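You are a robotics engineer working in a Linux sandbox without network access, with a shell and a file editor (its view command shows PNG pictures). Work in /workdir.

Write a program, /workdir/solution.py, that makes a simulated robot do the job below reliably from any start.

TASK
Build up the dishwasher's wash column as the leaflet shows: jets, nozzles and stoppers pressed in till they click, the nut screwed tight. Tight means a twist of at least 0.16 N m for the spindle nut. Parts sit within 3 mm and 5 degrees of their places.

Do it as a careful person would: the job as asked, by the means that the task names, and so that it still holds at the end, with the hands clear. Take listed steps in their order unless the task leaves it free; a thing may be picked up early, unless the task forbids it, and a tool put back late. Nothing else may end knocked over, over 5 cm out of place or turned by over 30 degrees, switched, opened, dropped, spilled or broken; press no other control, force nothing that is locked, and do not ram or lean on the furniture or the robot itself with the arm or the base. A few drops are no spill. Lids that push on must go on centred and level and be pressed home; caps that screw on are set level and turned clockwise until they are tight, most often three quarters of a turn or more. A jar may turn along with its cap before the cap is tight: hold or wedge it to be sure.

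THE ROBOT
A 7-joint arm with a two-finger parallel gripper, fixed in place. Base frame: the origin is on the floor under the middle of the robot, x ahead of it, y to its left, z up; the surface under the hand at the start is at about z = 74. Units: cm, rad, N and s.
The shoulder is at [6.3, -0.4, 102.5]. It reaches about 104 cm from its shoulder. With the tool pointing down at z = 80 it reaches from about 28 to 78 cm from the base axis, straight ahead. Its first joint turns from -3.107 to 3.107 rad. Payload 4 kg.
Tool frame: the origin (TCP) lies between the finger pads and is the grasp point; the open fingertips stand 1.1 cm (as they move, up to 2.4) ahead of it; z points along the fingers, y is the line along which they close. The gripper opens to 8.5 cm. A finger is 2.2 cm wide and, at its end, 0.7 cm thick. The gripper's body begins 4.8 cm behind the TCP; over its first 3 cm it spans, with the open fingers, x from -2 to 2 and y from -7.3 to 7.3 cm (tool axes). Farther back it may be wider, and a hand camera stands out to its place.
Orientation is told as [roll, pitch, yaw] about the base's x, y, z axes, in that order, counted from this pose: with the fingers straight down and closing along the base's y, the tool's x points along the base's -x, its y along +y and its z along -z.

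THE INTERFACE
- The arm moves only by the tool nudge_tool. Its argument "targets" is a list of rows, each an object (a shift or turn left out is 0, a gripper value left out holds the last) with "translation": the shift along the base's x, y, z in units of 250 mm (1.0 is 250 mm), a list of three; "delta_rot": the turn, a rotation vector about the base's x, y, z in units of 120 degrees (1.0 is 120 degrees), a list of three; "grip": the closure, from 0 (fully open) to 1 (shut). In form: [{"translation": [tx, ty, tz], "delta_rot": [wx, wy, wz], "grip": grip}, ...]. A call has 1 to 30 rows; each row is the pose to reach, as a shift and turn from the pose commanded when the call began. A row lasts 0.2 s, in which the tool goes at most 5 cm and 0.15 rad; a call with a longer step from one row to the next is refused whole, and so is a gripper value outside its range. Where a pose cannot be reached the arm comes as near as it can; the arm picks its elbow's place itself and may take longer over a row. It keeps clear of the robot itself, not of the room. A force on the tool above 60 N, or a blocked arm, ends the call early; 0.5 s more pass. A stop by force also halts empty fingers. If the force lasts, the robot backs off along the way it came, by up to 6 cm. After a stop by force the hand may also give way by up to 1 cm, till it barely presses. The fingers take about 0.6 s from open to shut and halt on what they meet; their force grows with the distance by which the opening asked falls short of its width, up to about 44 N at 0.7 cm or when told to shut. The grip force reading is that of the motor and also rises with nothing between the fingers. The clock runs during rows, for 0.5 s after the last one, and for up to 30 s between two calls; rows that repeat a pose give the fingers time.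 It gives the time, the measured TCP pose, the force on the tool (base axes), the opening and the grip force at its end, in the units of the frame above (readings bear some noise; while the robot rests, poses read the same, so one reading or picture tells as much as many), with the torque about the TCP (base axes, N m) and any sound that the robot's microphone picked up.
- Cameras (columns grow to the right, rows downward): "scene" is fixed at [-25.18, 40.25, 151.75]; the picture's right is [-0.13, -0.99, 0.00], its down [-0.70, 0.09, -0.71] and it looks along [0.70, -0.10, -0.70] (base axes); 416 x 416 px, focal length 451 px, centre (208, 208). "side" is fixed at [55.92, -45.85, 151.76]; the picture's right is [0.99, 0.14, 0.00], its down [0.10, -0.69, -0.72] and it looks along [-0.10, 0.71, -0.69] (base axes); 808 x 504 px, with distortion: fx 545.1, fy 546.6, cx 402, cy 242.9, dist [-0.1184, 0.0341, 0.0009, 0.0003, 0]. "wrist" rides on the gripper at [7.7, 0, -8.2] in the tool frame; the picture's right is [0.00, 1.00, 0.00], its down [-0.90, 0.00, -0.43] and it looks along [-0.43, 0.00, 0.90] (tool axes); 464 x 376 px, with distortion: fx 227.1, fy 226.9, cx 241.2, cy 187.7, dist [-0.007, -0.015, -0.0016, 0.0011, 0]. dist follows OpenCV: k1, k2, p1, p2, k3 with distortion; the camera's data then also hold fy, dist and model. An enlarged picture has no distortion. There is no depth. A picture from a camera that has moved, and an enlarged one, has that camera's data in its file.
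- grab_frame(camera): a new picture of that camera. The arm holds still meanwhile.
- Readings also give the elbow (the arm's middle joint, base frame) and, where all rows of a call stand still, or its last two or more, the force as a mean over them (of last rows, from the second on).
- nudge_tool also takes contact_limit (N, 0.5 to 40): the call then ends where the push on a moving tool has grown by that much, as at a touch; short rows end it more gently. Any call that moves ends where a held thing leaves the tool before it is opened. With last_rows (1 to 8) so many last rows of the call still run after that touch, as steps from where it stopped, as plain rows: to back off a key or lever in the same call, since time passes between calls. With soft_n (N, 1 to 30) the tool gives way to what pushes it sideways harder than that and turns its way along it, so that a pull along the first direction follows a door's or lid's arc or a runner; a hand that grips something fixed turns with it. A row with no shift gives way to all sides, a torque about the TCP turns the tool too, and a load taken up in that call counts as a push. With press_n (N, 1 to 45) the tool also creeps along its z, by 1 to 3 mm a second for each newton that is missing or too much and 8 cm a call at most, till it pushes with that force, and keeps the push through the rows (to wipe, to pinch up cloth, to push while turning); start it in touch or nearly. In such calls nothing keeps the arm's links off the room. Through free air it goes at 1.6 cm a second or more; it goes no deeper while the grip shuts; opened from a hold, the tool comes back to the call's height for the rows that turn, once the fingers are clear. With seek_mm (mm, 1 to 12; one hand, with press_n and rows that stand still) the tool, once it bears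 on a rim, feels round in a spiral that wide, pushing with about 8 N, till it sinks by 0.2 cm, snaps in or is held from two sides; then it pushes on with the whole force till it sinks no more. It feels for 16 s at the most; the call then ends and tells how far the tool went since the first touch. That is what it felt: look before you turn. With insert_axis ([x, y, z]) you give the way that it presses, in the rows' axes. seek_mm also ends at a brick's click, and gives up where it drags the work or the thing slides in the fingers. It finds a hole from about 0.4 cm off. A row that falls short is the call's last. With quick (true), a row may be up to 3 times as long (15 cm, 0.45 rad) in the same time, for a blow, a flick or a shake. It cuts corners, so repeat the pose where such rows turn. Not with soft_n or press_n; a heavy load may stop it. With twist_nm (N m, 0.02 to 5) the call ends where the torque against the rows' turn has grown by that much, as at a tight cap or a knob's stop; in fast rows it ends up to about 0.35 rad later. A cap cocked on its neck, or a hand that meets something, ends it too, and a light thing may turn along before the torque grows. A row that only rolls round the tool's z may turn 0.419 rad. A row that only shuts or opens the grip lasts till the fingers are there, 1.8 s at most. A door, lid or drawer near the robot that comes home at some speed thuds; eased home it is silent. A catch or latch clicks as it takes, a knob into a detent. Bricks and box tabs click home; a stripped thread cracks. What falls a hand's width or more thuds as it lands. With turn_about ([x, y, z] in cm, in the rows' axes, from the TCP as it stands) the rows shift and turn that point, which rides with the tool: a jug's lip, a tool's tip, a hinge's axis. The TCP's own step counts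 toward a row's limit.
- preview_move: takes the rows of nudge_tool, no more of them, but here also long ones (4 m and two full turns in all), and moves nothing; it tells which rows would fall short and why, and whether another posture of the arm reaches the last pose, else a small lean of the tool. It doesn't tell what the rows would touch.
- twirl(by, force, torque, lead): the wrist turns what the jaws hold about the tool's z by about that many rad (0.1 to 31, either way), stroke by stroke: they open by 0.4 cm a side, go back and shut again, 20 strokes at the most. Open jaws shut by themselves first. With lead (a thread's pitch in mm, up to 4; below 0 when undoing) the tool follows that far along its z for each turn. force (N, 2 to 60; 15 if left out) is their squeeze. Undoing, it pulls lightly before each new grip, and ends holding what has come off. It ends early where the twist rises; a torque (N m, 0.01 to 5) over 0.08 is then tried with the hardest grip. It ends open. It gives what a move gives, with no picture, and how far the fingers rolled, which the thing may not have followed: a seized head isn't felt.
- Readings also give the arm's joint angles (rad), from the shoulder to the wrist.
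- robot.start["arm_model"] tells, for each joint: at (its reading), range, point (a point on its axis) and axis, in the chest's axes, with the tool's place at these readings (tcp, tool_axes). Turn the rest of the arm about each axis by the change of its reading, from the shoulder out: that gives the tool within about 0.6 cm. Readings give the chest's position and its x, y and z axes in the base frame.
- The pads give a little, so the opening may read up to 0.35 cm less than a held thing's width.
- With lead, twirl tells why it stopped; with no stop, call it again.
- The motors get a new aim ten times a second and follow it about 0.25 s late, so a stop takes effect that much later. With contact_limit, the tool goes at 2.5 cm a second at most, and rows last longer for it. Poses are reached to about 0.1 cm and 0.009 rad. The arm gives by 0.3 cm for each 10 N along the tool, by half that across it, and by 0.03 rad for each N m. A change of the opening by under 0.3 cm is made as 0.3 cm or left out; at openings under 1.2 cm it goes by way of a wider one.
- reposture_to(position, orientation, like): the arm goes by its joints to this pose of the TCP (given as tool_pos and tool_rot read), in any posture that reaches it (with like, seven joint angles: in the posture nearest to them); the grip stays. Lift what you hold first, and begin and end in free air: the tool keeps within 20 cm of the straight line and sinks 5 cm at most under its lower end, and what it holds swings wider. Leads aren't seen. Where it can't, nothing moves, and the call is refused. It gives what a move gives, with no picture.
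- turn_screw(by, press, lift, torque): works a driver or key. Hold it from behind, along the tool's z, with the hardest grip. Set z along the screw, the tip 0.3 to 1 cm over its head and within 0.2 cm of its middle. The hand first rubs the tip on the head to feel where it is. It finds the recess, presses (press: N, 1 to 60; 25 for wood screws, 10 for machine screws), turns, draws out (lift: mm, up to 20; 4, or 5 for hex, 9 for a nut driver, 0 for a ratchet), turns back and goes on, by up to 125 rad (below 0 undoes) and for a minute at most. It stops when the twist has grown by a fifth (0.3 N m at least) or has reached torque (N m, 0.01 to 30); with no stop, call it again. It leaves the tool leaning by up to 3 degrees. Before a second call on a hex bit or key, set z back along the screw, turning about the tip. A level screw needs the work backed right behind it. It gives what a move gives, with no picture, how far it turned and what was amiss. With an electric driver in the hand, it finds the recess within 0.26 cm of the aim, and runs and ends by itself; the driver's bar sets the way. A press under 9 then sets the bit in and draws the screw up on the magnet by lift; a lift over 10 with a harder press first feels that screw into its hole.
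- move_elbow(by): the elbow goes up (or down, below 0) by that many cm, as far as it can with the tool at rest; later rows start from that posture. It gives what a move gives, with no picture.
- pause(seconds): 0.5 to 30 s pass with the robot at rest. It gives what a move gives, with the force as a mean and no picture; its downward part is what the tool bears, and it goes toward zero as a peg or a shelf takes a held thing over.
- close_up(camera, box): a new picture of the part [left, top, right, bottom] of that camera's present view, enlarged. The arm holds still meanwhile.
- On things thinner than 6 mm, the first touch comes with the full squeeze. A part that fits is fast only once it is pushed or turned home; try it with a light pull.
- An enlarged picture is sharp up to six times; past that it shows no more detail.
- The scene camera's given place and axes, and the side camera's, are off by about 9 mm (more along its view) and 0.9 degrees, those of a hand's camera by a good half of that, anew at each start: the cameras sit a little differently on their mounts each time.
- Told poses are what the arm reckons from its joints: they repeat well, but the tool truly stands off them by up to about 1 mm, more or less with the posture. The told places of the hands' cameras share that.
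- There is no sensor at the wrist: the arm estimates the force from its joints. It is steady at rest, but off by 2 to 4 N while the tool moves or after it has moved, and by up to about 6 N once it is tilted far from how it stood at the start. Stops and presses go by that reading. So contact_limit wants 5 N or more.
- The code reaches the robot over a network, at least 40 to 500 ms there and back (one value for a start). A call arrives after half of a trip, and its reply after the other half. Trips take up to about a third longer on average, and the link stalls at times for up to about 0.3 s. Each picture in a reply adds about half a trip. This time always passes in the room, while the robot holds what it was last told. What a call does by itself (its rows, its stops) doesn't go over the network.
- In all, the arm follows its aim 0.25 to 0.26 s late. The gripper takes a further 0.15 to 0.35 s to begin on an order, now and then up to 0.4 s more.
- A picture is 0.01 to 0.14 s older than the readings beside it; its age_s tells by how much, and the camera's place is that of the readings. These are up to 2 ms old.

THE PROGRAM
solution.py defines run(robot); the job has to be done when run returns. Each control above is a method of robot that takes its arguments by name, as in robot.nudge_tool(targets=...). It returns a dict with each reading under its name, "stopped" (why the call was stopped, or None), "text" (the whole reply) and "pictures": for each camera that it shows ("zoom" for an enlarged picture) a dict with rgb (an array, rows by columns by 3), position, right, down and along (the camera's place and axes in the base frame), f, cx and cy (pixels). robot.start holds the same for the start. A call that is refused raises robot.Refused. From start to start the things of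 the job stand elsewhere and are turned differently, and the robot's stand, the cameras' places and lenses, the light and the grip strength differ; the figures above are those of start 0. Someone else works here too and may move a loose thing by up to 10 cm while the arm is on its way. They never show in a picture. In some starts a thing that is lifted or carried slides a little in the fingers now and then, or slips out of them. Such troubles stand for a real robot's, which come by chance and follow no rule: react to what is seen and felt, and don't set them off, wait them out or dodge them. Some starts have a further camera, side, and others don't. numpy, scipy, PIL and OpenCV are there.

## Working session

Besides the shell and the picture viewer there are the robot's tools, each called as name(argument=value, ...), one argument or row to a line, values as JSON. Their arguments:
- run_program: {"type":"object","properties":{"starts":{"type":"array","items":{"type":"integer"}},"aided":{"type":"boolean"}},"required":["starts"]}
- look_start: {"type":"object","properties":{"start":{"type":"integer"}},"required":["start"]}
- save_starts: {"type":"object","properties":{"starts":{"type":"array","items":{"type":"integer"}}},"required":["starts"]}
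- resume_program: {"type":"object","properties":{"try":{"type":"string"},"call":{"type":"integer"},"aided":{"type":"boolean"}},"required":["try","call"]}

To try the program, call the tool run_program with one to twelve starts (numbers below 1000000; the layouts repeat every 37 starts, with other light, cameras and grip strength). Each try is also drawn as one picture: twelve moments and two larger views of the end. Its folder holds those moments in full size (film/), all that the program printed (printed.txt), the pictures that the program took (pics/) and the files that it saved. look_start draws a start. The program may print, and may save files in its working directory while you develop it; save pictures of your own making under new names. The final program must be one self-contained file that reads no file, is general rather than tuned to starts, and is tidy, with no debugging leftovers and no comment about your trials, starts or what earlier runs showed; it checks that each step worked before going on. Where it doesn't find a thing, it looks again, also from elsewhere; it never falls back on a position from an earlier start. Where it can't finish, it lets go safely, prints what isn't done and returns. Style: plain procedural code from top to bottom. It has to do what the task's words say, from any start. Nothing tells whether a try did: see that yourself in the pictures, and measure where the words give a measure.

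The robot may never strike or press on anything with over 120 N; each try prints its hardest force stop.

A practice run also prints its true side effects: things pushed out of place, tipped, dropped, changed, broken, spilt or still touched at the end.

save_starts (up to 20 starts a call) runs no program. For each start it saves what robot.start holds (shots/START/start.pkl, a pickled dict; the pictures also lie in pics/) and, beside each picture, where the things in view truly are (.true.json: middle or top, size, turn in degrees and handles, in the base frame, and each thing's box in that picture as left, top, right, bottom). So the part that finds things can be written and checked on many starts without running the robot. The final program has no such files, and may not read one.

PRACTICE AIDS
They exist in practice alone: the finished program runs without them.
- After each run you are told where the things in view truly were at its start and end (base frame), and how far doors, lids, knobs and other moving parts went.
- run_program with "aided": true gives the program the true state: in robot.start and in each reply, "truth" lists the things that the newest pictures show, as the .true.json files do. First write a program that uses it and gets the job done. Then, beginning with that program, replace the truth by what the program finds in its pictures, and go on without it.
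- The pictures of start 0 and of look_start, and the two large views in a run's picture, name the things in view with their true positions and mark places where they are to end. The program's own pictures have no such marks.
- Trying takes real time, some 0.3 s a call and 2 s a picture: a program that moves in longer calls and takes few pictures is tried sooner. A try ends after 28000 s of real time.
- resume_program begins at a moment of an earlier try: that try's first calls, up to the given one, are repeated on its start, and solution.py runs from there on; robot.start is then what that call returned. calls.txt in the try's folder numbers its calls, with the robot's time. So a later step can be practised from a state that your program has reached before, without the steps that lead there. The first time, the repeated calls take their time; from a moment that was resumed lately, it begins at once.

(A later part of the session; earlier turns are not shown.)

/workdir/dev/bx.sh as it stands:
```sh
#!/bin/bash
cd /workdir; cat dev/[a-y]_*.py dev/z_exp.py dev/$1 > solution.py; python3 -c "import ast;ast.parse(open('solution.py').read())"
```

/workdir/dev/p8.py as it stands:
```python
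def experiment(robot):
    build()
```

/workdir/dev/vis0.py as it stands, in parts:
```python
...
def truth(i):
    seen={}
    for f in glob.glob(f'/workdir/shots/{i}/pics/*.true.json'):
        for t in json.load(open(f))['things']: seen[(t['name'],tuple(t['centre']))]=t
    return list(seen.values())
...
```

```bash
cd /workdir/dev; cat > t61.py <<'EOF'
from vis0 import *
import sys,os
np.set_printoptions(precision=1,suppress=True)
for s in sorted(map(int,os.listdir('/workdir/shots'))):
    if s<int(sys.argv[1]): continue
    T=truth(s); col=[t for t in T if t['name']=='wash column'][0]
    out=[]
    for t in T:
        c=np.array(t['centre']); 
        low={'filter cup':75.9,'drain bung':76.0,'slip ring':74.6,'spacer bush':74.6,'wash arm':76.45,'rinse arm':76.15,'wash jet':74.6,'arm stopper':74.8,'rinse nozzle':74.6,'spindle nut':74.7}.get(t['name'],0)
        if c[2]<low or t['name'] in('wash arm','rinse arm') and abs(t.get('turn',45)-45)>0.6: out.append((t['name'],c,t.get('turn'),'r %.0f'%np.hypot(c[0]-6,c[1]), 'dcol %.0f'%np.linalg.norm((c-col['centre'])[:2])))
    print(s,s%37,len(T),out)
print(T[0])
EOF
python3 t61.py 0
```

```text
0 0 16 []
1 1 16 [('rinse arm', array([78.1,  2.8, 76.1]), None, 'r 72', 'dcol 35')]
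2 2 16 []
3 3 16 []
4 4 16 [('wash arm', array([30.9, 71.9, 76.4]), None, 'r 76', 'dcol 36')]
5 5 16 [('filter cup', array([48.6, 69.6, 75.7]), None, 'r 82', 'dcol 40'), ('wash arm', array([28.1, 50.9, 76.4]), None, 'r 55', 'dcol 33')]
6 6 16 [('slip ring', array([70.3,  0.3, 74.4]), None, 'r 64', 'dcol 41')]
7 7 16 []
8 8 16 []
9 9 16 []
10 10 16 []
11 11 16 []
12 12 16 [('filter cup', array([94.9, 26.3, 75.7]), None, 'r 93', 'dcol 36')]
13 13 16 []
14 14 16 [('slip ring', array([72.3,  3. , 74.4]), None, 'r 66', 'dcol 42')]
15 15 16 []
16 16 16 []
17 17 16 []
18 18 16 [('rinse arm', array([74.7, 13. , 76. ]), None, 'r 70', 'dcol 37')]
19 19 16 []
185 0 16 []
186 1 16 [('rinse arm', array([78.1,  2.8, 76.1]), None, 'r 72', 'dcol 35')]
187 2 16 []
188 3 16 []
189 4 16 [('wash arm', array([30.9, 72. , 76.4]), None, 'r 76', 'dcol 36')]
190 5 16 [('filter cup', array([48.6, 69.6, 75.7]), None, 'r 82', 'dcol 40'), ('wash arm', array([28.1, 50.9, 76.4]), None, 'r 55', 'dcol 33')]
191 6 16 [('slip ring', array([70.3,  0.3, 74.4]), None, 'r 64', 'dcol 41')]
192 7 16 []
193 8 16 []
194 9 16 []
195 10 16 []
196 11 16 []
197 12 16 [('filter cup', array([94.9, 26.3, 75.7]), None, 'r 93', 'dcol 36')]
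198 13 16 []
199 14 16 [('slip ring', array([72.3,  3. , 74.4]), None, 'r 66', 'dcol 42')]
200 15 16 []
201 16 16 []
202 17 16 []
203 18 16 [('rinse arm', array([74.7, 13. , 76. ]), None, 'r 70', 'dcol 37')]
204 19 16 []
{'name': 'wash column', 'centre': [49.5, -23.0, 81.1], 'size': [20.0, 14.0, 14.3], 'yaw': -90.0, 'tilt': 0, 'foot_top_z': [74.0, 88.3], 'box': [197, 177, 281, 256]}
```

```bash
cd /workdir/dev; for d in ../runs/039*; do echo "== $d $(grep -c 'press True' $d/out.txt) clicks, $(grep -c 'press False' $d/out.txt) no; $(grep 'tight ' $d/out.txt | cut -c1-30)"; grep -E "SETBACK|TRIM|shove|fed NO|sits False|pushed|PATH" $d/out.txt | cut -c1-125; done
```

```text
== ../runs/039_start127 10 clicks, 0 no;  1666 825    tight True
  682 394 !! SETBACK in take the jet has moved [19.74 48.07 80.34] w 3.76 [1.424, 0.731, 0.215, 1.651, -0.208, 0.775, 1.272] 
  810 461 !! SETBACK in take the jet has moved [32.07 51.98 80.32] w 3.76 [1.269, 0.89, 0.311, 1.312, -0.279, 0.981, 1.51] #1
  943 536 !! SETBACK in take the nozzle has moved [67.56 23.07 80.32] w 2.81 [0.419, 1.052, 0.164, 0.915, -0.157, 1.18, -1.77
 1136 641 !! SETBACK in sight_hole the rinse arm has turned [ 41.47  35.77 111.23] w 1.37 [0.794, 0.442, -0.302, 1.143, 0.428
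 1175 662 !! SETBACK in take the nozzle has moved [65.88 15.28 80.29] w 3.17 [0.171, 0.969, -0.166, 1.122, 0.155, 1.061, -1.1
== ../runs/039_start150 10 clicks, 1 no;  2020 1001    tight True
   97  70       PATH strain 1.13 calibrate
  118  77       PATH strain 1.15 examine
  414 236 !! SETBACK in take the ring is not where it was [32.69 51.54 80.1 ] w 4.61 [1.086, 0.883, -0.014, 1.304, 0.019, 0.9
 1177 661 !! SETBACK in touch_down a finger met something [71.36 20.15 77.21] w 2.23 [0.401, 1.114, 0.333, 0.916, -0.394, 1.0
== ../runs/039_start152 10 clicks, 0 no;  1660 815    tight True
 1020 567 !! SETBACK in take the nozzle has moved [65.82 27.41 80.48] w 2.80 [0.552, 1.131, 0.323, 0.756, -0.246, 1.356, 0.72
 1086 604 !! SETBACK in take the nozzle has moved [53.74  9.25 80.51] w 2.16 [0.389, 0.764, 0.314, 1.597, -0.25, 0.911, 0.412
 1098 611 !! SETBACK in touch_down a finger met something [53.59  9.61 77.24] w 1.84 [0.382, 0.812, 0.286, 1.628, -0.258, 0.8
== ../runs/039_start154 10 clicks, 1 no;  1672 858    tight True
  366 224 !! SETBACK in take the ring is not where it was [34.37 52.97 80.26] w 4.64 [0.89, 0.96, -0.389, 1.206, 0.365, 1.038
  437 270 !! SETBACK in feel_in the wash arm has slid in the fingers [50.88 36.93 92.25] w 3.00 [0.871, 0.757, 0.368, 1.166, 
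  617 377 !! SETBACK in take the jet has moved [39.94 58.43 80.4 ] w 3.04 [1.045, 1.035, 0.175, 0.972, -0.342, 1.079, -1.932]
  706 427 !! SETBACK in take the jet has moved [30.28 47.97 80.42] w 3.00 [1.196, 0.771, 0.225, 1.562, -0.319, 0.794, -1.963]
  776 464 !! SETBACK in take the jet has moved [29.9  58.3  80.26] w 3.64 [1.272, 0.988, 0.208, 1.068, -0.187, 1.101, -1.833]
  789 470 !! SETBACK in take the jet has moved [26.18 54.81 80.31] w 3.64 [1.124, 0.897, -0.176, 1.281, 0.164, 0.977, 0.895] 
 1158 676 !! SETBACK in take the nozzle has moved [58.42 18.07 80.38] w 2.76 [0.548, 0.824, 0.438, 1.508, -0.51, 0.869, -1.89
== ../runs/039_start155 10 clicks, 0 no;  1703 980    tight True
  242 169 !! SETBACK in feel_in the bung has slid in the fingers [48.05 26.71 83.13] w 2.45 [0.546, 0.641, 0.201, 1.768, -0.5
  753 506 !! SETBACK in travel stopped in row 8: the held thing left the tool; the commanded pose is now the measured one [30
 1024 666 !! SETBACK in feel_in the rinse arm has slid in the fingers [50.97 30.5  92.64] w 2.21 [0.616, 0.553, 0.079, 1.518,
 1049 684 !! SETBACK in take the nozzle has moved [73.32 14.97 80.28] w 2.75 [0.291, 1.166, 0.267, 0.665, -0.255, 1.333, -0.1
 1239 800 !! SETBACK in take the nozzle has moved [61.75 11.93 80.35] w 3.26 [0.113, 0.867, -0.173, 1.347, 0.157, 0.939, -1.1
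 1343 862 !! SETBACK in take the nozzle has moved [69.53 12.11 80.45] w 2.35 [0.066, 1.049, -0.307, 0.963, 0.291, 1.162, 2.00
== ../runs/039_start156 10 clicks, 1 no;  1416 792    tight True
  985 641 !! SETBACK in take the nozzle has moved [55.66 18.42 80.48] w 2.77 [0.464, 0.754, 0.248, 1.607, -0.344, 0.768, -2.0
 1032 673 !! SETBACK in take the nozzle has moved [64.86 12.62 80.48] w 2.16 [0.112, 1.002, -0.244, 1.061, 0.236, 1.194, 0.05
== ../runs/039_start157 10 clicks, 1 no;  1594 919    tight True
  600 411 !! SETBACK in take the jet has moved [25.13 54.   80.36] w 3.44 [1.131, 0.876, -0.185, 1.333, 0.178, 0.953, 0.92] #
 1594 919       PATH strain 1.43 sight_arms
== ../runs/039_start158 10 clicks, 0 no;  1350 844    tight True
  506 403 !! SETBACK in take the jet has moved [38.16 41.53 80.44] w 2.96 [0.85, 0.801, -0.028, 1.484, -0.07, 0.909, -0.948] 
  642 490 !! SETBACK in take the jet is not where it was [63.63 11.24 80.51] w 2.96 [0.138, 1.009, -0.241, 1.054, 0.305, 1.26
  807 606 !! SETBACK in take the nozzle has moved [67.51 16.17 80.31] w 2.83 [0.246, 1.0, -0.017, 1.031, 0.014, 1.11, 0.763] 
== ../runs/039_start159 10 clicks, 2 no;  1714 935    tight True
  664 429 !! SETBACK in take the jet has moved [32.31 60.78 80.24] w 2.96 [1.059, 1.098, -0.297, 0.855, 0.286, 1.225, 0.925] 
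  759 486 !! SETBACK in take the jet has moved [35.88 55.84 80.28] w 3.76 [0.935, 1.026, -0.342, 1.035, 0.321, 1.129, 1.077] 
 1044 657 !! SETBACK in take the nozzle has moved [63.68 13.05 80.28] w 3.20 [0.154, 0.908, -0.129, 1.255, 0.119, 0.99, 2.11]
 1222 759 !! SETBACK in take the nozzle has moved [79.45 29.59 80.45] w 3.64 [0.297, 1.185, -0.311, 0.714, 0.374, 0.93, -0.19
 1231 764 !! SETBACK in take the nozzle has moved [59.19  8.92 80.31] w 2.64 [0.094, 0.806, -0.115, 1.478, 0.106, 0.866, 0.52
== ../runs/039_start160 0 clicks, 0 no; 
== ../runs/039_start161 10 clicks, 1 no;  1439 850    tight True
  581 412 !! SETBACK in take the jet has moved [25.88 31.58 80.29] w 3.64 [1.271, 0.557, 0.36, 2.093, -0.361, 0.552, -1.463] 
  863 596 !! SETBACK in take the nozzle has moved [70.64  4.87 80.41] w 2.80 [0.093, 1.066, 0.159, 0.888, -0.23, 1.246, -0.97
  918 631 !! SETBACK in take the nozzle has moved [64.5  -1.25 80.28] w 2.83 [-0.15, 0.906, -0.246, 1.281, 0.23, 0.981, 1.798
== ../runs/039_start163 10 clicks, 0 no;  1969 917    tight True
  691 375       PATH strain 1.48 slide_in
  724 391       PATH strain 1.46 take
 1178 618 !! SETBACK in take the nozzle has moved [64.37  5.28 80.67] w 2.15 [0.187, 0.932, 0.15, 1.182, -0.08, 1.103, 0.712]
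 1192 626 !! SETBACK in touch_down a finger met something [63.97  5.62 77.25] w 1.89 [0.204, 0.974, 0.166, 1.215, -0.096, 1.0
 1418 742 !! SETBACK in take the nozzle is not where it was [52.42  0.37 80.52] w 2.77 [0.178, 0.677, 0.257, 1.777, -0.239, 0
 1433 752   > TRIM
 1554 808   > shove
```

```bash
cd /workdir/dev; ./bx.sh p8.py
```

```text
(no output)
```

run_program(
  starts=[20,21,22,23,24,25,26,27,28,29,30,31],
)

```text
start 20: the program ran to its end; ended at 632 s after 462 calls; force stops 0; side effects: none; picture: runs/041_start20/film.png
truly, at the start (base frame, cm): wash column middle [43.7, 26.3, 81.1], turned -54.0 degrees; filter cup middle [38.4, 43.3, 76.1], turned 14.0 degrees; filter cup middle [70.9, 24.0, 76.1], turned -109.0 degrees; drain bung middle [74.9, 17.9, 76.2], turned -135.0 degrees; slip ring middle [25.4, 33.2, 74.8], turned -45.0 degrees; slip ring middle [56.0, 9.2, 74.8], turned 134.0 degrees; spacer bush middle [32.4, 36.6, 75.2], turned 91.0 degrees; wash arm middle [26.7, 53.5, 76.5], turned -134.0 degrees; rinse arm middle [69.6, 6.0, 76.2], turned 45.0 degrees; wash jet middle [17.1, 48.4, 75.3], turned -52.0 degrees; wash jet middle [15.3, 33.3, 74.8], turned -141.0 degrees; wash jet middle [30.5, 41.2, 75.2], turned 73.0 degrees; wash jet middle [18.8, 63.4, 74.8], turned -58.0 degrees; arm stopper middle [23.1, 57.1, 75.1], turned 44.0 degrees; arm stopper middle [37.3, 49.2, 75.4], turned 45.0 degrees; rinse nozzle middle [56.2, -1.2, 75.1], turned 31.0 degrees
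truly, at the end (base frame, cm): wash column middle [43.7, 26.3, 81.1], turned -54.0 degrees; filter cup middle [48.3, 22.0, 76.5], turned -135.0 degrees; filter cup middle [64.9, 20.2, 76.5], turned -157.0 degrees; drain bung middle [40.0, 23.6, 76.6], turned -89.0 degrees; slip ring middle [25.4, 33.2, 74.8], turned -45.0 degrees; slip ring middle [56.0, 9.2, 74.8], turned 134.0 degrees; spacer bush middle [32.4, 36.6, 75.2], turned 91.0 degrees; wash arm middle [26.7, 53.5, 76.5], turned -134.0 degrees; rinse arm middle [69.6, 6.0, 76.2], turned 45.0 degrees; wash jet middle [17.1, 48.4, 75.3], turned -54.0 degrees; wash jet middle [15.3, 33.3, 74.8], turned -141.0 degrees; wash jet middle [30.5, 41.2, 75.2], turned 73.0 degrees; wash jet middle [18.8, 63.4, 74.8], turned -58.0 degrees; arm stopper middle [23.1, 57.1, 75.1], turned 44.0 degrees; arm stopper middle [37.3, 49.2, 75.4], turned 45.0 degrees; rinse nozzle middle [56.2, -1.2, 75.1], turned 31.0 degrees
^^^^^^^^^^^^^^^
  File "solution.py", line 1980, in g
    if after: after(r, *a, **k)
              ~~~~~^^^^^^^^^^^^
  File "solution.py", line 1991, in _act
    if state['calls'] > state.get('limit', 9999): state['limit'] = 99999; raise KeyError('too many calls')
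                                                                          ^^^^^^^^^^^^^^^^^^^^^^^^^^^^^^^^
KeyError: 'too many calls'

start 21: the program ran to its end; ended at 1257 s after 846 calls; force stops 0; side effects: none; picture: runs/041_start21/film.png
truly, at the start (base frame, cm): wash column middle [51.3, 39.8, 81.1], turned 44.0 degrees; filter cup middle [42.3, 58.5, 76.1], turned -92.0 degrees; filter cup middle [69.6, 35.0, 76.1], turned -22.0 degrees; drain bung middle [76.4, 29.7, 76.2], turned -45.0 degrees; slip ring middle [27.7, 40.5, 74.8], turned 99.0 degrees; slip ring middle [55.2, 13.7, 74.8], turned -175.0 degrees; spacer bush middle [38.5, 43.9, 74.8], turned -96.0 degrees; wash arm middle [27.9, 61.9, 76.5], turned 45.0 degrees; rinse arm middle [76.8, 19.5, 76.0], turned 39.0 degrees; wash jet middle [19.6, 48.2, 75.2], turned 27.0 degrees; wash jet middle [27.5, 47.7, 75.2], turned -97.0 degrees; wash jet middle [34.1, 52.9, 75.2], turned -103.0 degrees; wash jet middle [25.2, 70.1, 74.8], turned 171.0 degrees; arm stopper middle [34.0, 64.2, 75.6], turned -103.0 degrees; arm stopper middle [18.5, 67.6, 75.0], turned 44.0 degrees; rinse nozzle middle [75.3, 6.4, 74.7], turned 148.0 degrees
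truly, at the end (base frame, cm): wash column middle [51.3, 39.8, 81.1], turned 44.0 degrees; filter cup middle [46.0, 36.3, 76.5], turned 147.0 degrees; filter cup middle [54.8, 45.0, 76.5], turned -177.0 degrees; drain bung middle [54.5, 36.4, 76.6], turned 49.0 degrees; slip ring middle [27.7, 40.5, 74.8], turned 99.0 degrees; slip ring middle [51.3, 39.7, 79.4], turned -143.0 degrees; spacer bush middle [51.3, 39.8, 83.2], turned 157.0 degrees; wash arm middle [51.2, 39.8, 81.1], turned 70.0 degrees; rinse arm middle [51.3, 39.8, 85.0], turned 45.0 degrees; wash jet middle [54.6, 49.2, 81.7], turned 145.0 degrees; wash jet middle [49.5, 34.9, 81.7], turned -17.0 degrees; wash jet middle [53.0, 44.7, 81.7], turned -163.0 degrees; wash jet middle [47.9, 30.4, 81.7], turned 173.0 degrees; arm stopper middle [46.4, 26.2, 81.7], turned -132.0 degrees; arm stopper middle [56.1, 53.5, 81.7], turned 52.0 degrees; rinse nozzle middle [46.7, 35.1, 85.5], turned -55.0 degrees
 1227 844 ENDED Unfinished('the ring lies where the hand cannot take it')

start 22: the program ran to its end; ended at 1612 s after 952 calls; force stops 0; side effects: none; picture: runs/041_start22/film.png
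truly, at the start (base frame, cm): wash column middle [53.2, 33.8, 81.1], turned 8.0 degrees; filter cup middle [47.2, 52.2, 76.1], turned 102.0 degrees; filter cup middle [74.9, 30.4, 76.1], turned -45.0 degrees; drain bung middle [76.9, 23.4, 76.2], turned -101.0 degrees; slip ring middle [30.4, 40.5, 74.8], turned 62.0 degrees; slip ring middle [64.2, 14.7, 74.8], turned -131.0 degrees; spacer bush middle [42.7, 47.0, 75.2], turned 5.0 degrees; wash arm middle [31.4, 58.3, 76.5], turned 45.0 degrees; rinse arm middle [76.7, 13.1, 76.2], turned 45.0 degrees; wash jet middle [24.0, 38.2, 74.8], turned -112.0 degrees; wash jet middle [32.1, 44.9, 75.2], turned -97.0 degrees; wash jet middle [26.3, 63.8, 74.8], turned 75.0 degrees; wash jet middle [49.6, 57.7, 75.2], turned 102.0 degrees; arm stopper middle [32.3, 52.8, 75.4], turned 101.0 degrees; arm stopper middle [37.7, 49.7, 75.4], turned 29.0 degrees; rinse nozzle middle [77.2, 6.0, 74.7], turned 169.0 degrees
truly, at the end (base frame, cm): wash column middle [53.2, 33.8, 81.1], turned 8.0 degrees; filter cup middle [59.2, 35.7, 76.5], turned 153.0 degrees; filter cup middle [46.8, 34.1, 76.5], turned -170.0 degrees; drain bung middle [53.7, 29.2, 76.6], turned -21.0 degrees; slip ring middle [53.2, 33.8, 86.4], turned 98.0 degrees; slip ring middle [53.2, 33.9, 79.4], turned 125.0 degrees; spacer bush middle [53.1, 33.8, 83.2], turned -127.0 degrees; wash arm middle [53.2, 33.9, 81.1], turned 8.0 degrees; rinse arm middle [53.2, 33.8, 85.0], turned 98.0 degrees; wash jet middle [58.3, 34.6, 81.7], turned -97.0 degrees; wash jet middle [48.0, 33.1, 81.7], turned -68.0 degrees; wash jet middle [43.3, 32.5, 81.7], turned -120.0 degrees; wash jet middle [63.1, 35.3, 81.7], turned -23.0 degrees; arm stopper middle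 [67.5, 35.9, 81.7], turned 136.0 degrees; arm stopper middle [38.8, 31.8, 81.7], turned 31.0 degrees; rinse nozzle middle [52.3, 40.3, 85.5], turned -174.0 degrees

start 23: the program ran to its end; ended at 1539 s after 888 calls; force stops 0; side effects: none; picture: runs/041_start23/film.png
truly, at the start (base frame, cm): wash column middle [36.7, 26.3, 81.1], turned -119.0 degrees; filter cup middle [37.5, 49.8, 76.1], turned -111.0 degrees; filter cup middle [61.9, 24.0, 76.1], turned -72.0 degrees; drain bung middle [66.5, 19.5, 76.2], turned 145.0 degrees; slip ring middle [21.9, 36.8, 74.8], turned -45.0 degrees; slip ring middle [48.1, 10.6, 74.8], turned -45.0 degrees; spacer bush middle [26.1, 40.7, 75.2], turned -1.0 degrees; wash arm middle [20.8, 54.8, 76.5], turned 45.0 degrees; rinse arm middle [66.1, 9.6, 76.2], turned 45.0 degrees; wash jet middle [13.7, 40.3, 75.2], turned 16.0 degrees; wash jet middle [19.5, 48.3, 75.2], turned 18.0 degrees; wash jet middle [21.6, 67.2, 74.8], turned 16.0 degrees; wash jet middle [12.3, 60.6, 74.8], turned 25.0 degrees; arm stopper middle [26.6, 46.1, 75.4], turned 149.0 degrees; arm stopper middle [31.0, 50.0, 75.4], turned -165.0 degrees; rinse nozzle middle [58.4, -1.5, 75.1], turned -106.0 degrees
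truly, at the end (base frame, cm): wash column middle [36.7, 26.3, 81.1], turned -119.0 degrees; filter cup middle [40.8, 31.1, 76.5], turned -76.0 degrees; filter cup middle [34.7, 20.3, 76.5], turned 58.0 degrees; drain bung middle [32.6, 28.6, 76.6], turned -51.0 degrees; slip ring middle [36.7, 26.3, 86.4], turned 128.0 degrees; slip ring middle [36.7, 26.3, 79.4], turned 17.0 degrees; spacer bush middle [36.7, 26.3, 83.2], turned 42.0 degrees; wash arm middle [36.7, 26.3, 81.1], turned 61.0 degrees; rinse arm middle [36.7, 26.2, 85.0], turned 151.0 degrees; wash jet middle [31.8, 17.6, 81.7], turned -159.0 degrees; wash jet middle [34.2, 21.8, 81.7], turned -77.0 degrees; wash jet middle [39.3, 30.9, 81.7], turned -47.0 degrees; wash jet middle [41.6, 35.1, 81.7], turned 143.0 degrees; arm stopper middle [29.6, 13.7, 81.7], turned -135.0 degrees; arm stopper middle [43.8, 39.0, 81.7], turned 96.0 degrees; rinse nozzle middle [48.0, 19.9, 85.5], turned -46.0 degrees

start 24: the program ran to its end; ended at 1578 s after 902 calls; force stops 0; side effects: none; picture: runs/041_start24/film.png
truly, at the start (base frame, cm): wash column middle [47.7, -14.3, 81.1], turned 22.0 degrees; filter cup middle [56.5, 4.9, 76.1], turned -60.0 degrees; filter cup middle [55.4, -29.5, 76.1], turned 72.0 degrees; drain bung middle [56.6, -39.8, 76.2], turned -150.0 degrees; slip ring middle [36.9, 4.0, 74.8], turned -89.0 degrees; slip ring middle [36.5, -33.2, 74.8], turned -156.0 degrees; spacer bush middle [41.7, 5.4, 75.2], turned 163.0 degrees; wash arm middle [48.6, 17.7, 76.5], turned 1.0 degrees; rinse arm middle [48.5, -45.0, 76.2], turned 0.0 degrees; wash jet middle [38.1, 26.2, 74.8], turned 86.0 degrees; wash jet middle [33.3, 10.4, 75.2], turned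 36.0 degrees; wash jet middle [52.7, 28.9, 74.8], turned 171.0 degrees; wash jet middle [52.4, 13.2, 75.2], turned 83.0 degrees; arm stopper middle [56.3, 10.8, 75.6], turned -89.0 degrees; arm stopper middle [54.7, 26.2, 75.0], turned -67.0 degrees; rinse nozzle middle [41.6, -34.1, 75.1], turned 2.0 degrees
truly, at the end (base frame, cm): wash column middle [47.7, -14.2, 81.1], turned 22.0 degrees; filter cup middle [53.0, -10.8, 76.5], turned -70.0 degrees; filter cup middle [41.5, -15.4, 76.5], turned -18.0 degrees; drain bung middle [49.5, -18.7, 76.6], turned 92.0 degrees; slip ring middle [47.7, -14.3, 86.4], turned -165.0 degrees; slip ring middle [47.7, -14.2, 79.4], turned 136.0 degrees; spacer bush middle [47.7, -14.2, 83.2], turned -155.0 degrees; wash arm middle [47.7, -14.2, 81.1], turned 22.0 degrees; rinse arm middle [47.6, -14.3, 85.0], turned 112.0 degrees; wash jet middle [57.0, -10.5, 81.7], turned 123.0 degrees; wash jet middle [38.4, -17.9, 81.7], turned -130.0 degrees; wash jet middle [52.5, -12.3, 81.7], turned -13.0 degrees; wash jet middle [42.9, -16.1, 81.7], turned -40.0 degrees; arm stopper middle [61.2, -8.8, 81.7], turned -22.0 degrees; arm stopper middle [34.3, -19.6, 81.7], turned -82.0 degrees; rinse nozzle middle [45.2, -8.2, 85.5], turned 81.0 degrees

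start 25: the program ran to its end; ended at 1487 s after 929 calls; force stops 0; side effects: none; picture: runs/041_start25/film.png
truly, at the start (base frame, cm): wash column middle [45.4, -23.3, 81.1], turned 93.0 degrees; filter cup middle [63.2, -4.3, 76.1], turned 33.0 degrees; filter cup middle [59.5, -41.5, 76.1], turned -90.0 degrees; drain bung middle [58.3, -50.9, 76.2], turned 179.0 degrees; slip ring middle [36.5, -4.5, 74.8], turned -90.0 degrees; slip ring middle [37.1, -43.3, 74.8], turned -127.0 degrees; spacer bush middle [48.4, -5.5, 75.2], turned 13.0 degrees; wash arm middle [52.4, 7.4, 76.5], turned 179.0 degrees; rinse arm middle [48.5, -55.0, 76.2], turned 0.0 degrees; wash jet middle [38.8, 14.3, 74.8], turned 160.0 degrees; wash jet middle [41.8, -0.6, 75.2], turned 54.0 degrees; wash jet middle [53.6, 10.7, 75.2], turned -86.0 degrees; wash jet middle [45.9, 20.5, 74.8], turned 154.0 degrees; arm stopper middle [50.2, -1.0, 75.4], turned 162.0 degrees; arm stopper middle [54.8, 20.3, 75.0], turned -114.0 degrees; rinse nozzle middle [32.7, -48.9, 75.1], turned 81.0 degrees
truly, at the end (base frame, cm): wash column middle [45.4, -23.3, 81.1], turned 93.0 degrees; filter cup middle [44.6, -29.5, 76.5], turned -19.0 degrees; filter cup middle [43.8, -17.1, 76.5], turned -79.0 degrees; drain bung middle [50.2, -22.9, 76.6], turned 104.0 degrees; slip ring middle [45.4, -23.2, 86.4], turned -32.0 degrees; slip ring middle [45.4, -23.3, 79.4], turned -115.0 degrees; spacer bush middle [45.4, -23.3, 83.2], turned -95.0 degrees; wash arm middle [45.4, -23.3, 81.1], turned 94.0 degrees; rinse arm middle [45.4, -23.2, 85.0], turned -176.0 degrees; wash jet middle [45.0, -18.1, 81.7], turned 18.0 degrees; wash jet middle [44.8, -13.3,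 81.7], turned 20.0 degrees; wash jet middle [45.7, -28.5, 81.7], turned -87.0 degrees; wash jet middle [46.0, -33.3, 81.7], turned -177.0 degrees; arm stopper middle [44.5, -8.9, 81.7], turned 56.0 degrees; arm stopper middle [46.2, -37.8, 81.7], turned 65.0 degrees; rinse nozzle middle [58.4, -22.4, 85.5], turned 128.0 degrees

start 26: the program ran to its end; ended at 1862 s after 977 calls; force stops 0; side effects: none; picture: runs/041_start26/film.png
truly, at the start (base frame, cm): wash column middle [55.7, 24.6, 81.1], turned -120.0 degrees; filter cup middle [51.5, 42.6, 76.1], turned -75.0 degrees; filter cup middle [73.4, 16.3, 76.1], turned 83.0 degrees; drain bung middle [80.5, 9.4, 76.2], turned 82.0 degrees; slip ring middle [36.1, 29.7, 74.8], turned -45.0 degrees; slip ring middle [67.4, 6.0, 74.8], turned 87.0 degrees; spacer bush middle [43.8, 37.5, 75.2], turned -45.0 degrees; wash arm middle [35.0, 47.7, 76.5], turned 45.0 degrees; rinse arm middle [80.3, 2.5, 76.2], turned 45.0 degrees; wash jet middle [26.0, 29.3, 74.8], turned 167.0 degrees; wash jet middle [30.8, 30.3, 75.2], turned 54.0 degrees; wash jet middle [42.5, 41.7, 75.2], turned 95.0 degrees; wash jet middle [35.7, 55.7, 75.0], turned 150.0 degrees; arm stopper middle [42.1, 48.5, 75.4], turned 28.0 degrees; arm stopper middle [39.5, 59.9, 75.1], turned -128.0 degrees; rinse nozzle middle [86.0, -8.4, 74.7], turned -18.0 degrees
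truly, at the end (base frame, cm): wash column middle [55.7, 24.6, 81.1], turned -120.0 degrees; filter cup middle [59.8, 29.4, 76.5], turned -117.0 degrees; filter cup middle [53.6, 18.6, 76.5], turned 153.0 degrees; drain bung middle [51.6, 26.9, 76.6], turned 42.0 degrees; slip ring middle [55.7, 24.6, 86.4], turned 32.0 degrees; slip ring middle [55.7, 24.6, 79.4], turned 138.0 degrees; spacer bush middle [55.7, 24.6, 83.2], turned -104.0 degrees; wash arm middle [55.7, 24.6, 81.1], turned 60.0 degrees; rinse arm middle [55.7, 24.6, 85.0], turned 150.0 degrees; wash jet middle [58.3, 29.1, 81.7], turned 143.0 degrees; wash jet middle [50.7, 16.0, 81.7], turned 0.0 degrees; wash jet middle [60.7, 33.3, 81.7], turned 169.0 degrees; wash jet middle [53.1, 20.1, 81.7], turned 124.0 degrees; arm stopper middle [48.5, 12.1, 81.7], turned -86.0 degrees; arm stopper middle [63.0, 37.2, 81.7], turned -167.0 degrees; rinse nozzle middle [66.9, 18.0, 85.6], turned -82.0 degrees

start 27: the program ran to its end; ended at 360 s after 241 calls; force stops 0; side effects: none; picture: runs/041_start27/film.png
truly, at the start (base frame, cm): wash column middle [48.4, 36.2, 81.1], turned -52.0 degrees; filter cup middle [47.1, 74.1, 75.7], turned -83.0 degrees; filter cup middle [87.1, 34.2, 75.7], turned -152.0 degrees; drain bung middle [73.9, 27.2, 76.2], turned -38.0 degrees; slip ring middle [29.0, 40.3, 74.8], turned 127.0 degrees; slip ring middle [58.7, 17.9, 74.8], turned 71.0 degrees; spacer bush middle [33.9, 46.9, 75.2], turned -172.0 degrees; wash arm middle [27.9, 61.9, 76.5], turned 45.0 degrees; rinse arm middle [74.1, 15.6, 76.2], turned 45.0 degrees; wash jet middle [18.3, 45.3, 74.8], turned -166.0 degrees; wash jet middle [27.6, 51.6, 75.7], turned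 -45.0 degrees; wash jet middle [30.0, 58.5, 75.2], turned -106.0 degrees; wash jet middle [22.0, 66.1, 74.8], turned -168.0 degrees; arm stopper middle [28.0, 76.5, 75.0], turned -144.0 degrees; arm stopper middle [41.7, 65.8, 75.6], turned -45.0 degrees; rinse nozzle middle [68.1, 14.3, 75.1], turned 55.0 degrees
truly, at the end (base frame, cm): wash column middle [48.4, 36.2, 81.1], turned -52.0 degrees; filter cup middle [53.0, 78.1, 75.7], turned -82.0 degrees; filter cup middle [45.5, 41.8, 76.5], turned 114.0 degrees; drain bung middle [44.7, 33.3, 76.6], turned -100.0 degrees; slip ring middle [29.0, 40.3, 74.8], turned 127.0 degrees; slip ring middle [58.7, 17.9, 74.8], turned 71.0 degrees; spacer bush middle [33.9, 46.9, 75.2], turned -172.0 degrees; wash arm middle [27.9, 61.9, 76.5], turned 45.0 degrees; rinse arm middle [74.1, 15.6, 76.2], turned 45.0 degrees; wash jet middle [18.3, 45.3, 74.8], turned -166.0 degrees; wash jet middle [27.6, 51.6, 75.7], turned -45.0 degrees; wash jet middle [30.0, 58.5, 75.2], turned -106.0 degrees; wash jet middle [22.0, 66.1, 74.8], turned -168.0 degrees; arm stopper middle [28.0, 76.5, 75.0], turned -144.0 degrees; arm stopper middle [41.7, 65.8, 75.6], turned -45.0 degrees; rinse nozzle middle [68.3, 14.7, 75.1], turned 60.0 degrees
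  358 239 ENDED Unfinished('the cup lies where the hand cannot take it')

start 28: the program ran to its end; ended at 1502 s after 931 calls; force stops 0; side effects: none; picture: runs/041_start28/film.png
truly, at the start (base frame, cm): wash column middle [43.2, -23.0, 81.1], turned 177.0 degrees; filter cup middle [58.5, -6.0, 76.1], turned 40.0 degrees; filter cup middle [57.7, -41.2, 76.1], turned -74.0 degrees; drain bung middle [58.4, -48.3, 76.2], turned 151.0 degrees; slip ring middle [36.5, -4.5, 74.8], turned -90.0 degrees; slip ring middle [40.0, -41.3, 74.8], turned -152.0 degrees; spacer bush middle [43.4, -10.4, 74.8], turned 179.0 degrees; wash arm middle [48.5, 9.0, 76.5], turned 0.0 degrees; rinse arm middle [57.6, -54.6, 76.1], turned 173.0 degrees; wash jet middle [42.3, -2.2, 75.2], turned -166.0 degrees; wash jet middle [34.2, 4.7, 75.2], turned -8.0 degrees; wash jet middle [49.7, 14.0, 74.8], turned 37.0 degrees; wash jet middle [46.6, 5.0, 75.2], turned -86.0 degrees; arm stopper middle [56.0, 2.0, 75.6], turned -90.0 degrees; arm stopper middle [47.8, -3.4, 75.4], turned 174.0 degrees; rinse nozzle middle [37.3, -62.7, 74.7], turned 97.0 degrees
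truly, at the end (base frame, cm): wash column middle [43.2, -23.0, 81.1], turned 177.0 degrees; filter cup middle [36.9, -23.8, 76.5], turned 78.0 degrees; filter cup middle [49.2, -24.5, 76.5], turned -43.0 degrees; drain bung middle [43.4, -18.2, 76.6], turned 108.0 degrees; slip ring middle [43.1, -22.9, 86.4], turned -165.0 degrees; slip ring middle [43.2, -22.9, 79.4], turned -174.0 degrees; spacer bush middle [43.1, -22.9, 83.2], turned 86.0 degrees; wash arm middle [43.2, -22.9, 81.1], turned -3.0 degrees; rinse arm middle [43.1, -22.9, 85.0], turned 87.0 degrees; wash jet middle [53.2, -23.5, 81.7], turned 85.0 degrees; wash jet middle [38.0, -22.6, 81.7], turned 50.0 degrees; wash jet middle [48.4, -23.2, 81.7], turned 50.0 degrees; wash jet middle [33.2, -22.3, 81.7], turned -111.0 degrees; arm stopper middle [57.7, -23.7, 81.7], turned -98.0 degrees; arm stopper middle [28.7, -22.1, 81.7], turned -31.0 degrees; rinse nozzle middle [43.8, -10.0, 85.5], turned 59.0 degrees

start 29: the program ran to its end; ended at 1630 s after 968 calls; force stops 0; side effects: none; picture: runs/041_start29/film.png
truly, at the start (base frame, cm): wash column middle [45.0, -12.3, 81.1], turned 31.0 degrees; filter cup middle [56.5, 6.0, 76.1], turned -10.0 degrees; filter cup middle [59.5, -31.5, 76.1], turned -90.0 degrees; drain bung middle [58.3, -37.5, 76.2], turned 81.0 degrees; slip ring middle [36.5, 5.5, 74.8], turned -90.0 degrees; slip ring middle [33.3, -31.1, 74.8], turned -20.0 degrees; spacer bush middle [42.3, 6.9, 75.2], turned 91.0 degrees; wash arm middle [48.5, 19.0, 76.5], turned 0.0 degrees; rinse arm middle [48.5, -45.0, 76.2], turned 0.0 degrees; wash jet middle [33.3, 12.9, 75.2], turned 79.0 degrees; wash jet middle [42.3, 25.8, 74.8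], turned 108.0 degrees; wash jet middle [51.5, 14.0, 75.2], turned -83.0 degrees; wash jet middle [49.1, 31.3, 74.8], turned 144.0 degrees; arm stopper middle [58.1, 15.7, 75.4], turned -4.0 degrees; arm stopper middle [58.1, 28.7, 75.0], turned 10.0 degrees; rinse nozzle middle [42.5, -52.4, 74.7], turned -138.0 degrees
truly, at the end (base frame, cm): wash column middle [45.0, -12.3, 81.1], turned 31.0 degrees; filter cup middle [39.1, -14.5, 76.5], turned -17.0 degrees; filter cup middle [49.7, -8.1, 76.5], turned -20.0 degrees; drain bung middle [47.5, -16.3, 76.6], turned 116.0 degrees; slip ring middle [45.0, -12.3, 86.4], turned -36.0 degrees; slip ring middle [45.0, -12.3, 79.4], turned 111.0 degrees; spacer bush middle [45.0, -12.3, 83.2], turned 116.0 degrees; wash arm middle [45.0, -12.3, 81.1], turned -149.0 degrees; rinse arm middle [45.0, -12.3, 85.0], turned 122.0 degrees; wash jet middle [49.4, -9.6, 81.7], turned 119.0 degrees; wash jet middle [40.5, -14.9, 81.7], turned 119.0 degrees; wash jet middle [53.5, -7.1, 81.7], turned 40.0 degrees; wash jet middle [36.4, -17.4, 81.7], turned -69.0 degrees; arm stopper middle [57.4, -4.7, 81.7], turned 150.0 degrees; arm stopper middle [32.6, -19.8, 81.7], turned -179.0 degrees; rinse nozzle middle [41.5, -6.8, 85.6], turned -91.0 degrees

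start 30: the program ran to its end; ended at 1568 s after 908 calls; force stops 0; side effects: none; picture: runs/041_start30/film.png
truly, at the start (base frame, cm): wash column middle [48.9, 36.8, 81.1], turned -40.0 degrees; filter cup middle [42.8, 68.1, 75.7], turned 158.0 degrees; filter cup middle [63.6, 29.7, 76.1], turned 11.0 degrees; drain bung middle [70.7, 27.4, 76.2], turned 127.0 degrees; slip ring middle [30.6, 49.4, 74.8], turned -76.0 degrees; slip ring middle [67.5, 1.7, 74.4], turned 172.0 degrees; spacer bush middle [38.5, 30.3, 74.8], turned 108.0 degrees; wash arm middle [24.4, 58.3, 76.5], turned 45.0 degrees; rinse arm middle [69.0, 14.2, 76.2], turned 45.0 degrees; wash jet middle [18.6, 46.7, 75.2], turned -97.0 degrees; wash jet middle [16.5, 37.0, 74.8], turned -59.0 degrees; wash jet middle [22.4, 72.8, 74.8], turned -18.0 degrees; wash jet middle [19.1, 61.0, 74.8], turned 157.0 degrees; arm stopper middle [24.9, 68.5, 75.0], turned -170.0 degrees; arm stopper middle [31.9, 60.8, 75.4], turned -134.0 degrees; rinse nozzle middle [54.4, 16.5, 75.1], turned 112.0 degrees
truly, at the end (base frame, cm): wash column middle [48.9, 36.8, 81.1], turned -40.0 degrees; filter cup middle [44.9, 41.7, 76.5], turned 55.0 degrees; filter cup middle [54.4, 33.7, 76.5], turned -123.0 degrees; drain bung middle [45.9, 33.1, 76.6], turned -129.0 degrees; slip ring middle [48.9, 36.8, 86.4], turned 27.0 degrees; slip ring middle [48.9, 36.7, 79.4], turned -180.0 degrees; spacer bush middle [48.9, 36.8, 83.2], turned 51.0 degrees; wash arm middle [48.9, 36.7, 81.1], turned -40.0 degrees; rinse arm middle [48.9, 36.8, 85.0], turned -130.0 degrees; wash jet middle [52.9, 33.4, 81.7], turned -124.0 degrees; wash jet middle [56.6, 30.3, 81.7], turned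 49.0 degrees; wash jet middle [41.2, 43.2, 81.7], turned -55.0 degrees; wash jet middle [44.9, 40.1, 81.7], turned -167.0 degrees; arm stopper middle [60.0, 27.4, 81.7], turned 9.0 degrees; arm stopper middle [37.8, 46.0, 81.7], turned 123.0 degrees; rinse nozzle middle [40.6, 26.8, 85.6], turned -68.0 degrees

start 31: the program ran to its end; ended at 1506 s after 910 calls; force stops 0; side effects: none; picture: runs/041_start31/film.png
truly, at the start (base frame, cm): wash column middle [49.1, 35.4, 81.1], turned 53.0 degrees; filter cup middle [39.2, 53.4, 76.1], turned 125.0 degrees; filter cup middle [68.9, 34.0, 76.1], turned -159.0 degrees; drain bung middle [68.6, 24.9, 76.2], turned -61.0 degrees; slip ring middle [25.7, 38.1, 74.8], turned -137.0 degrees; slip ring middle [51.6, 14.1, 74.8], turned -45.0 degrees; spacer bush middle [39.2, 44.5, 74.8], turned -82.0 degrees; wash arm middle [27.3, 61.2, 76.5], turned 40.0 degrees; rinse arm middle [69.6, 13.1, 76.2], turned 45.0 degrees; wash jet middle [10.7, 44.7, 74.8], turned -40.0 degrees; wash jet middle [8.1, 51.4, 74.8], turned 94.0 degrees; wash jet middle [27.6, 51.6, 75.7], turned -45.0 degrees; wash jet middle [22.0, 70.4, 74.8], turned -54.0 degrees; arm stopper middle [32.1, 53.4, 75.5], turned 165.0 degrees; arm stopper middle [18.5, 67.6, 75.0], turned 69.0 degrees; rinse nozzle middle [72.8, 1.6, 74.7], turned 117.0 degrees
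truly, at the end (base frame, cm): wash column middle [49.1, 35.4, 81.1], turned 53.0 degrees; filter cup middle [51.8, 41.1, 76.5], turned 177.0 degrees; filter cup middle [44.4, 31.2, 76.5], turned -102.0 degrees; drain bung middle [52.9, 32.5, 76.6], turned 2.0 degrees; slip ring middle [49.1, 35.4, 86.4], turned 57.0 degrees; slip ring middle [49.1, 35.4, 79.4], turned -67.0 degrees; spacer bush middle [49.1, 35.4, 83.2], turned -45.0 degrees; wash arm middle [49.1, 35.4, 81.1], turned 53.0 degrees; rinse arm middle [49.2, 35.4, 85.0], turned -37.0 degrees; wash jet middle [46.0, 31.3, 81.7], turned 158.0 degrees; wash jet middle [55.2, 43.4, 81.7], turned 112.0 degrees; wash jet middle [52.3, 39.6, 81.7], turned -93.0 degrees; wash jet middle [43.1, 27.4, 81.7], turned -39.0 degrees; arm stopper middle [57.9, 47.0, 81.7], turned -108.0 degrees; arm stopper middle [40.4, 23.8, 81.7], turned 25.0 degrees; rinse nozzle middle [54.4, 31.5, 85.5], turned -144.0 degrees
```

```bash
cd /workdir/dev; for d in ../runs/041*; do echo $d $(tail -1 $d/out.txt | cut -c1-150) $(grep -c SETBACK $d/out.txt); done; sed -n '/MOUNT cup/,$p' ../runs/041_start20/out.txt | cut -c1-190 | head -70
```

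```text
../runs/041_start20 0
../runs/041_start21 1227 844 ENDED Unfinished('the ring lies where the hand cannot take it') 4
../runs/041_start22 1610 950 DONE 1
../runs/041_start23 1538 886 DONE 2
../runs/041_start24 1576 900 DONE 2
../runs/041_start25 1486 927 DONE 0
../runs/041_start26 1860 975 DONE 5
../runs/041_start27 358 239 ENDED Unfinished('the cup lies where the hand cannot take it') 1
../runs/041_start28 1501 929 DONE 2
../runs/041_start29 1628 966 DONE 1
../runs/041_start30 1567 906 DONE 4
../runs/041_start31 1504 908 DONE 6
  233 178 MOUNT cup
  233 178   > search
  233 178   plan cup seat [38.44 43.3  76.09] tilt 0 lean 0 0 head 82 w 4.30 5.70 cost 0.12 0.05 short 0.16 
  238 181     fit refit_loose cup share 0.69 d [0.01 0.01 0.03] turn [ 1. -0.  0.] #79
  244 186     held d [-0.01  0.   -0.01] y -0.02 -0 [0.65, 0.63] #80
  245 187    taken w 4.29 held [-0.02  0.    4.25] lean -0 [0.66, 0.65, 0.63] #80
  245 187   seat [ 6.2  1.2 -2.2] lean -0 head -42 short 0.13
  254 192     held d [-0.01  0.    0.01] y -0.02 0 [0.67, 0.67] #81
  258 195    fed h 0.17 sag 0.00 
  261 199     fit sits cup share 0.69 d [ 0.   -0.02  0.  ] turn [-1.  1. -0.] #82
  261 199     fit sits cup share 0.64 d [ 0.03 -0.04  0.03] turn [-1.  0. -0.] #82
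  261 199     fit sits cup share 0.36 d [ 0.08 -0.04 -0.19] turn [-1.  0. -0.] #82
  261 199     fit sits cup share 0.47 d [ 0.15 -0.04 -0.59] turn [-0. -1. -0.] #82
  261 199    sits True
  261 199 MOUNT cup
  261 199   > search
  261 199   plan cup PARK [70.94 24.01 76.19] tilt 177 lean -30 60 head -125 w 4.30 5.70 cost 0.81 3.17 short  
  273 202     fit refit_loose cup share 0.54 d [ 0.01 -0.04 -0.1 ] turn [ 0. -0. -1.] #84
  282 208    rise 0.01
  286 211    taken w 4.29 held [-0.73  0.   -0.76] lean 153 [0.67, 0.67, 0.67] #84
  286 211   > park
  304 224   identify cup [65.13 20.37 76.72] share 0.38 [64.97 20.22 76.36] [-0.29  0.96 -0.04] #86
  304 224   > search
  311 230   identify cup [65.38 20.87 75.98] share 0.35 [64.95 20.32 75.84] [-0.28  0.96 -0.03] #89
  317 234   identify cup [64.98 20.27 76.43] share 0.31 [65.01 20.28 76.51] [ 0.18 -0.32  0.93] #91
  326 240   identify cup [64.98 20.07 75.98] share 0.38 [64.8  20.35 76.38] [ 0.46 -0.82  0.34] #94
  331 244   identify cup [66.38 13.07 75.98] share 0.26 [66.1  12.03 74.9 ] [-0.71  0.7   0.02] #96
  338 249   identify cup [64.98 20.07 76.43] share 0.36 [64.93 20.23 76.57] [ 0.48 -0.87  0.03] #98
  344 253   identify cup [65.98 12.27 76.43] share 0.40 [66.32 11.74 75.8 ] [-0.71  0.7   0.04] #100
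  350 257   identify cup [65.13 20.37 74.98] share 0.35 [64.67 20.42 75.75] [-0.49  0.87 -0.02] #102
  382 288   identify cup [65.38 20.87 75.98] share 0.38 [64.75 20.72 74.51] [ 0.23 -0.31  0.92] #122
  390 292   identify cup [70.38 65.27 75.98] share 0.15 [70.42 65.3  75.96] [-0.65  0.23  0.72] #124
  403 298   identify cup [98.38  6.07 75.98] share 0.18 [99.96  7.18 76.45] [ 0.66 -0.34 -0.67] #126
  412 303   identify cup [93.98 42.87 75.98] share 0.19 [94.02 42.71 76.78] [ 0.7  -0.71 -0.03] #128
  420 307   identify cup [71.38 65.87 76.43] share 0.24 [72.01 64.4  76.18] [-0.55 -0.37  0.74] #130
  428 311   identify cup [52.38 23.07 76.43] share 0.28 [52.7  22.84 75.99] [-0.81 -0.59 -0.03] #132
  434 315   identify cup [88.18 47.67 76.43] share 0.14 [88.8  47.84 77.26] [-0.06 -0.    1.  ] #134
  442 319   identify cup [43.38 35.47 76.43] share 0.17 [43.62 36.03 75.59] [-0.84 -0.53 -0.02] #136
  478 359   identify cup [64.78 19.87 75.98] share 0.34 [64.69 21.25 73.17] [ 0.2  -0.36  0.91] #160
  485 363   identify cup [90.38 12.87 75.98] share 0.30 [90.21 13.24 75.87] [-0.02  0.    1.  ] #162
  491 367   identify cup [78.18  1.47 75.98] share 0.28 [78.49  0.96 74.53] [ 0.01 -0.03  1.  ] #164
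  499 371   identify cup [56.58 52.47 75.98] share 0.36 [58.5  53.68 73.56] [-0.67 -0.63 -0.39] #166
  505 375   identify cup [18.18 62.07 75.98] share 0.15 [19.6  62.86 77.64] [0.25 0.2  0.95] #168
  518 380   identify cup [87.78 -0.53 75.98] share 0.22 [89.58 -0.24 76.95] [ 0.48 -0.02 -0.88] #170
  526 384   identify cup [52.38 22.67 75.98] share 0.19 [51.97 23.37 75.66] [ 0.18 -0.35  0.92] #172
  534 388   identify cup [92.38 13.27 76.43] share 0.29 [90.79 12.14 76.4 ] [ 0.68  0.72 -0.1 ] #174
  542 392   identify cup [52.58 23.07 76.43] share 0.17 [51.99 23.18 76.05] [ 0.21 -0.3   0.93] #176
  547 396   identify cup [65.38 19.87 76.43] share 0.28 [65.01 19.89 74.69] [-0.02  0.05  1.  ] #178
  556 401   identify cup [ 91.58 -15.33  76.43] share 0.21 [ 93.17 -13.44  73.6 ] [-0.5   0.87  0.06] #180
  565 405   identify cup [43.58 35.47 76.43] share 0.20 [43.51 35.86 75.48] [0.86 0.51 0.01] #182
  575 410   identify cup [86.98 41.27 76.43] share 0.27 [88.85 41.28 75.43] [0.19 0.91 0.37] #184
  582 414   identify cup [70.78 41.07 76.43] share 0.17 [71.25 40.07 77.81] [-0.04 -0.01  1.  ] #186
  626 458   identify cup [64.78 20.27 75.98] share 0.39 [65.06 19.69 74.63] [-0.07  0.41  0.91] #212
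  632 460 ENDED Traceback (most recent call last):
  File "solution.py", line 2042, in run
    experiment(robot)
    ~~~~~~~~~~^^^^^^^
  File "solution.py", line 2067, in experiment
    build()
    ~~~~~^^
  File "solution.py", line 1910, in build
    mount(kind)
    ~~~~~^^^^^^
  File "solution.py", line 1979, in g
    r = f(*a, **k)
  File "solution.py", line 1852, in mount
    fetch(kind)
    ~~~~~^^^^^^
  File "solution.py", line 1827, in fetch
    search(kind)
```

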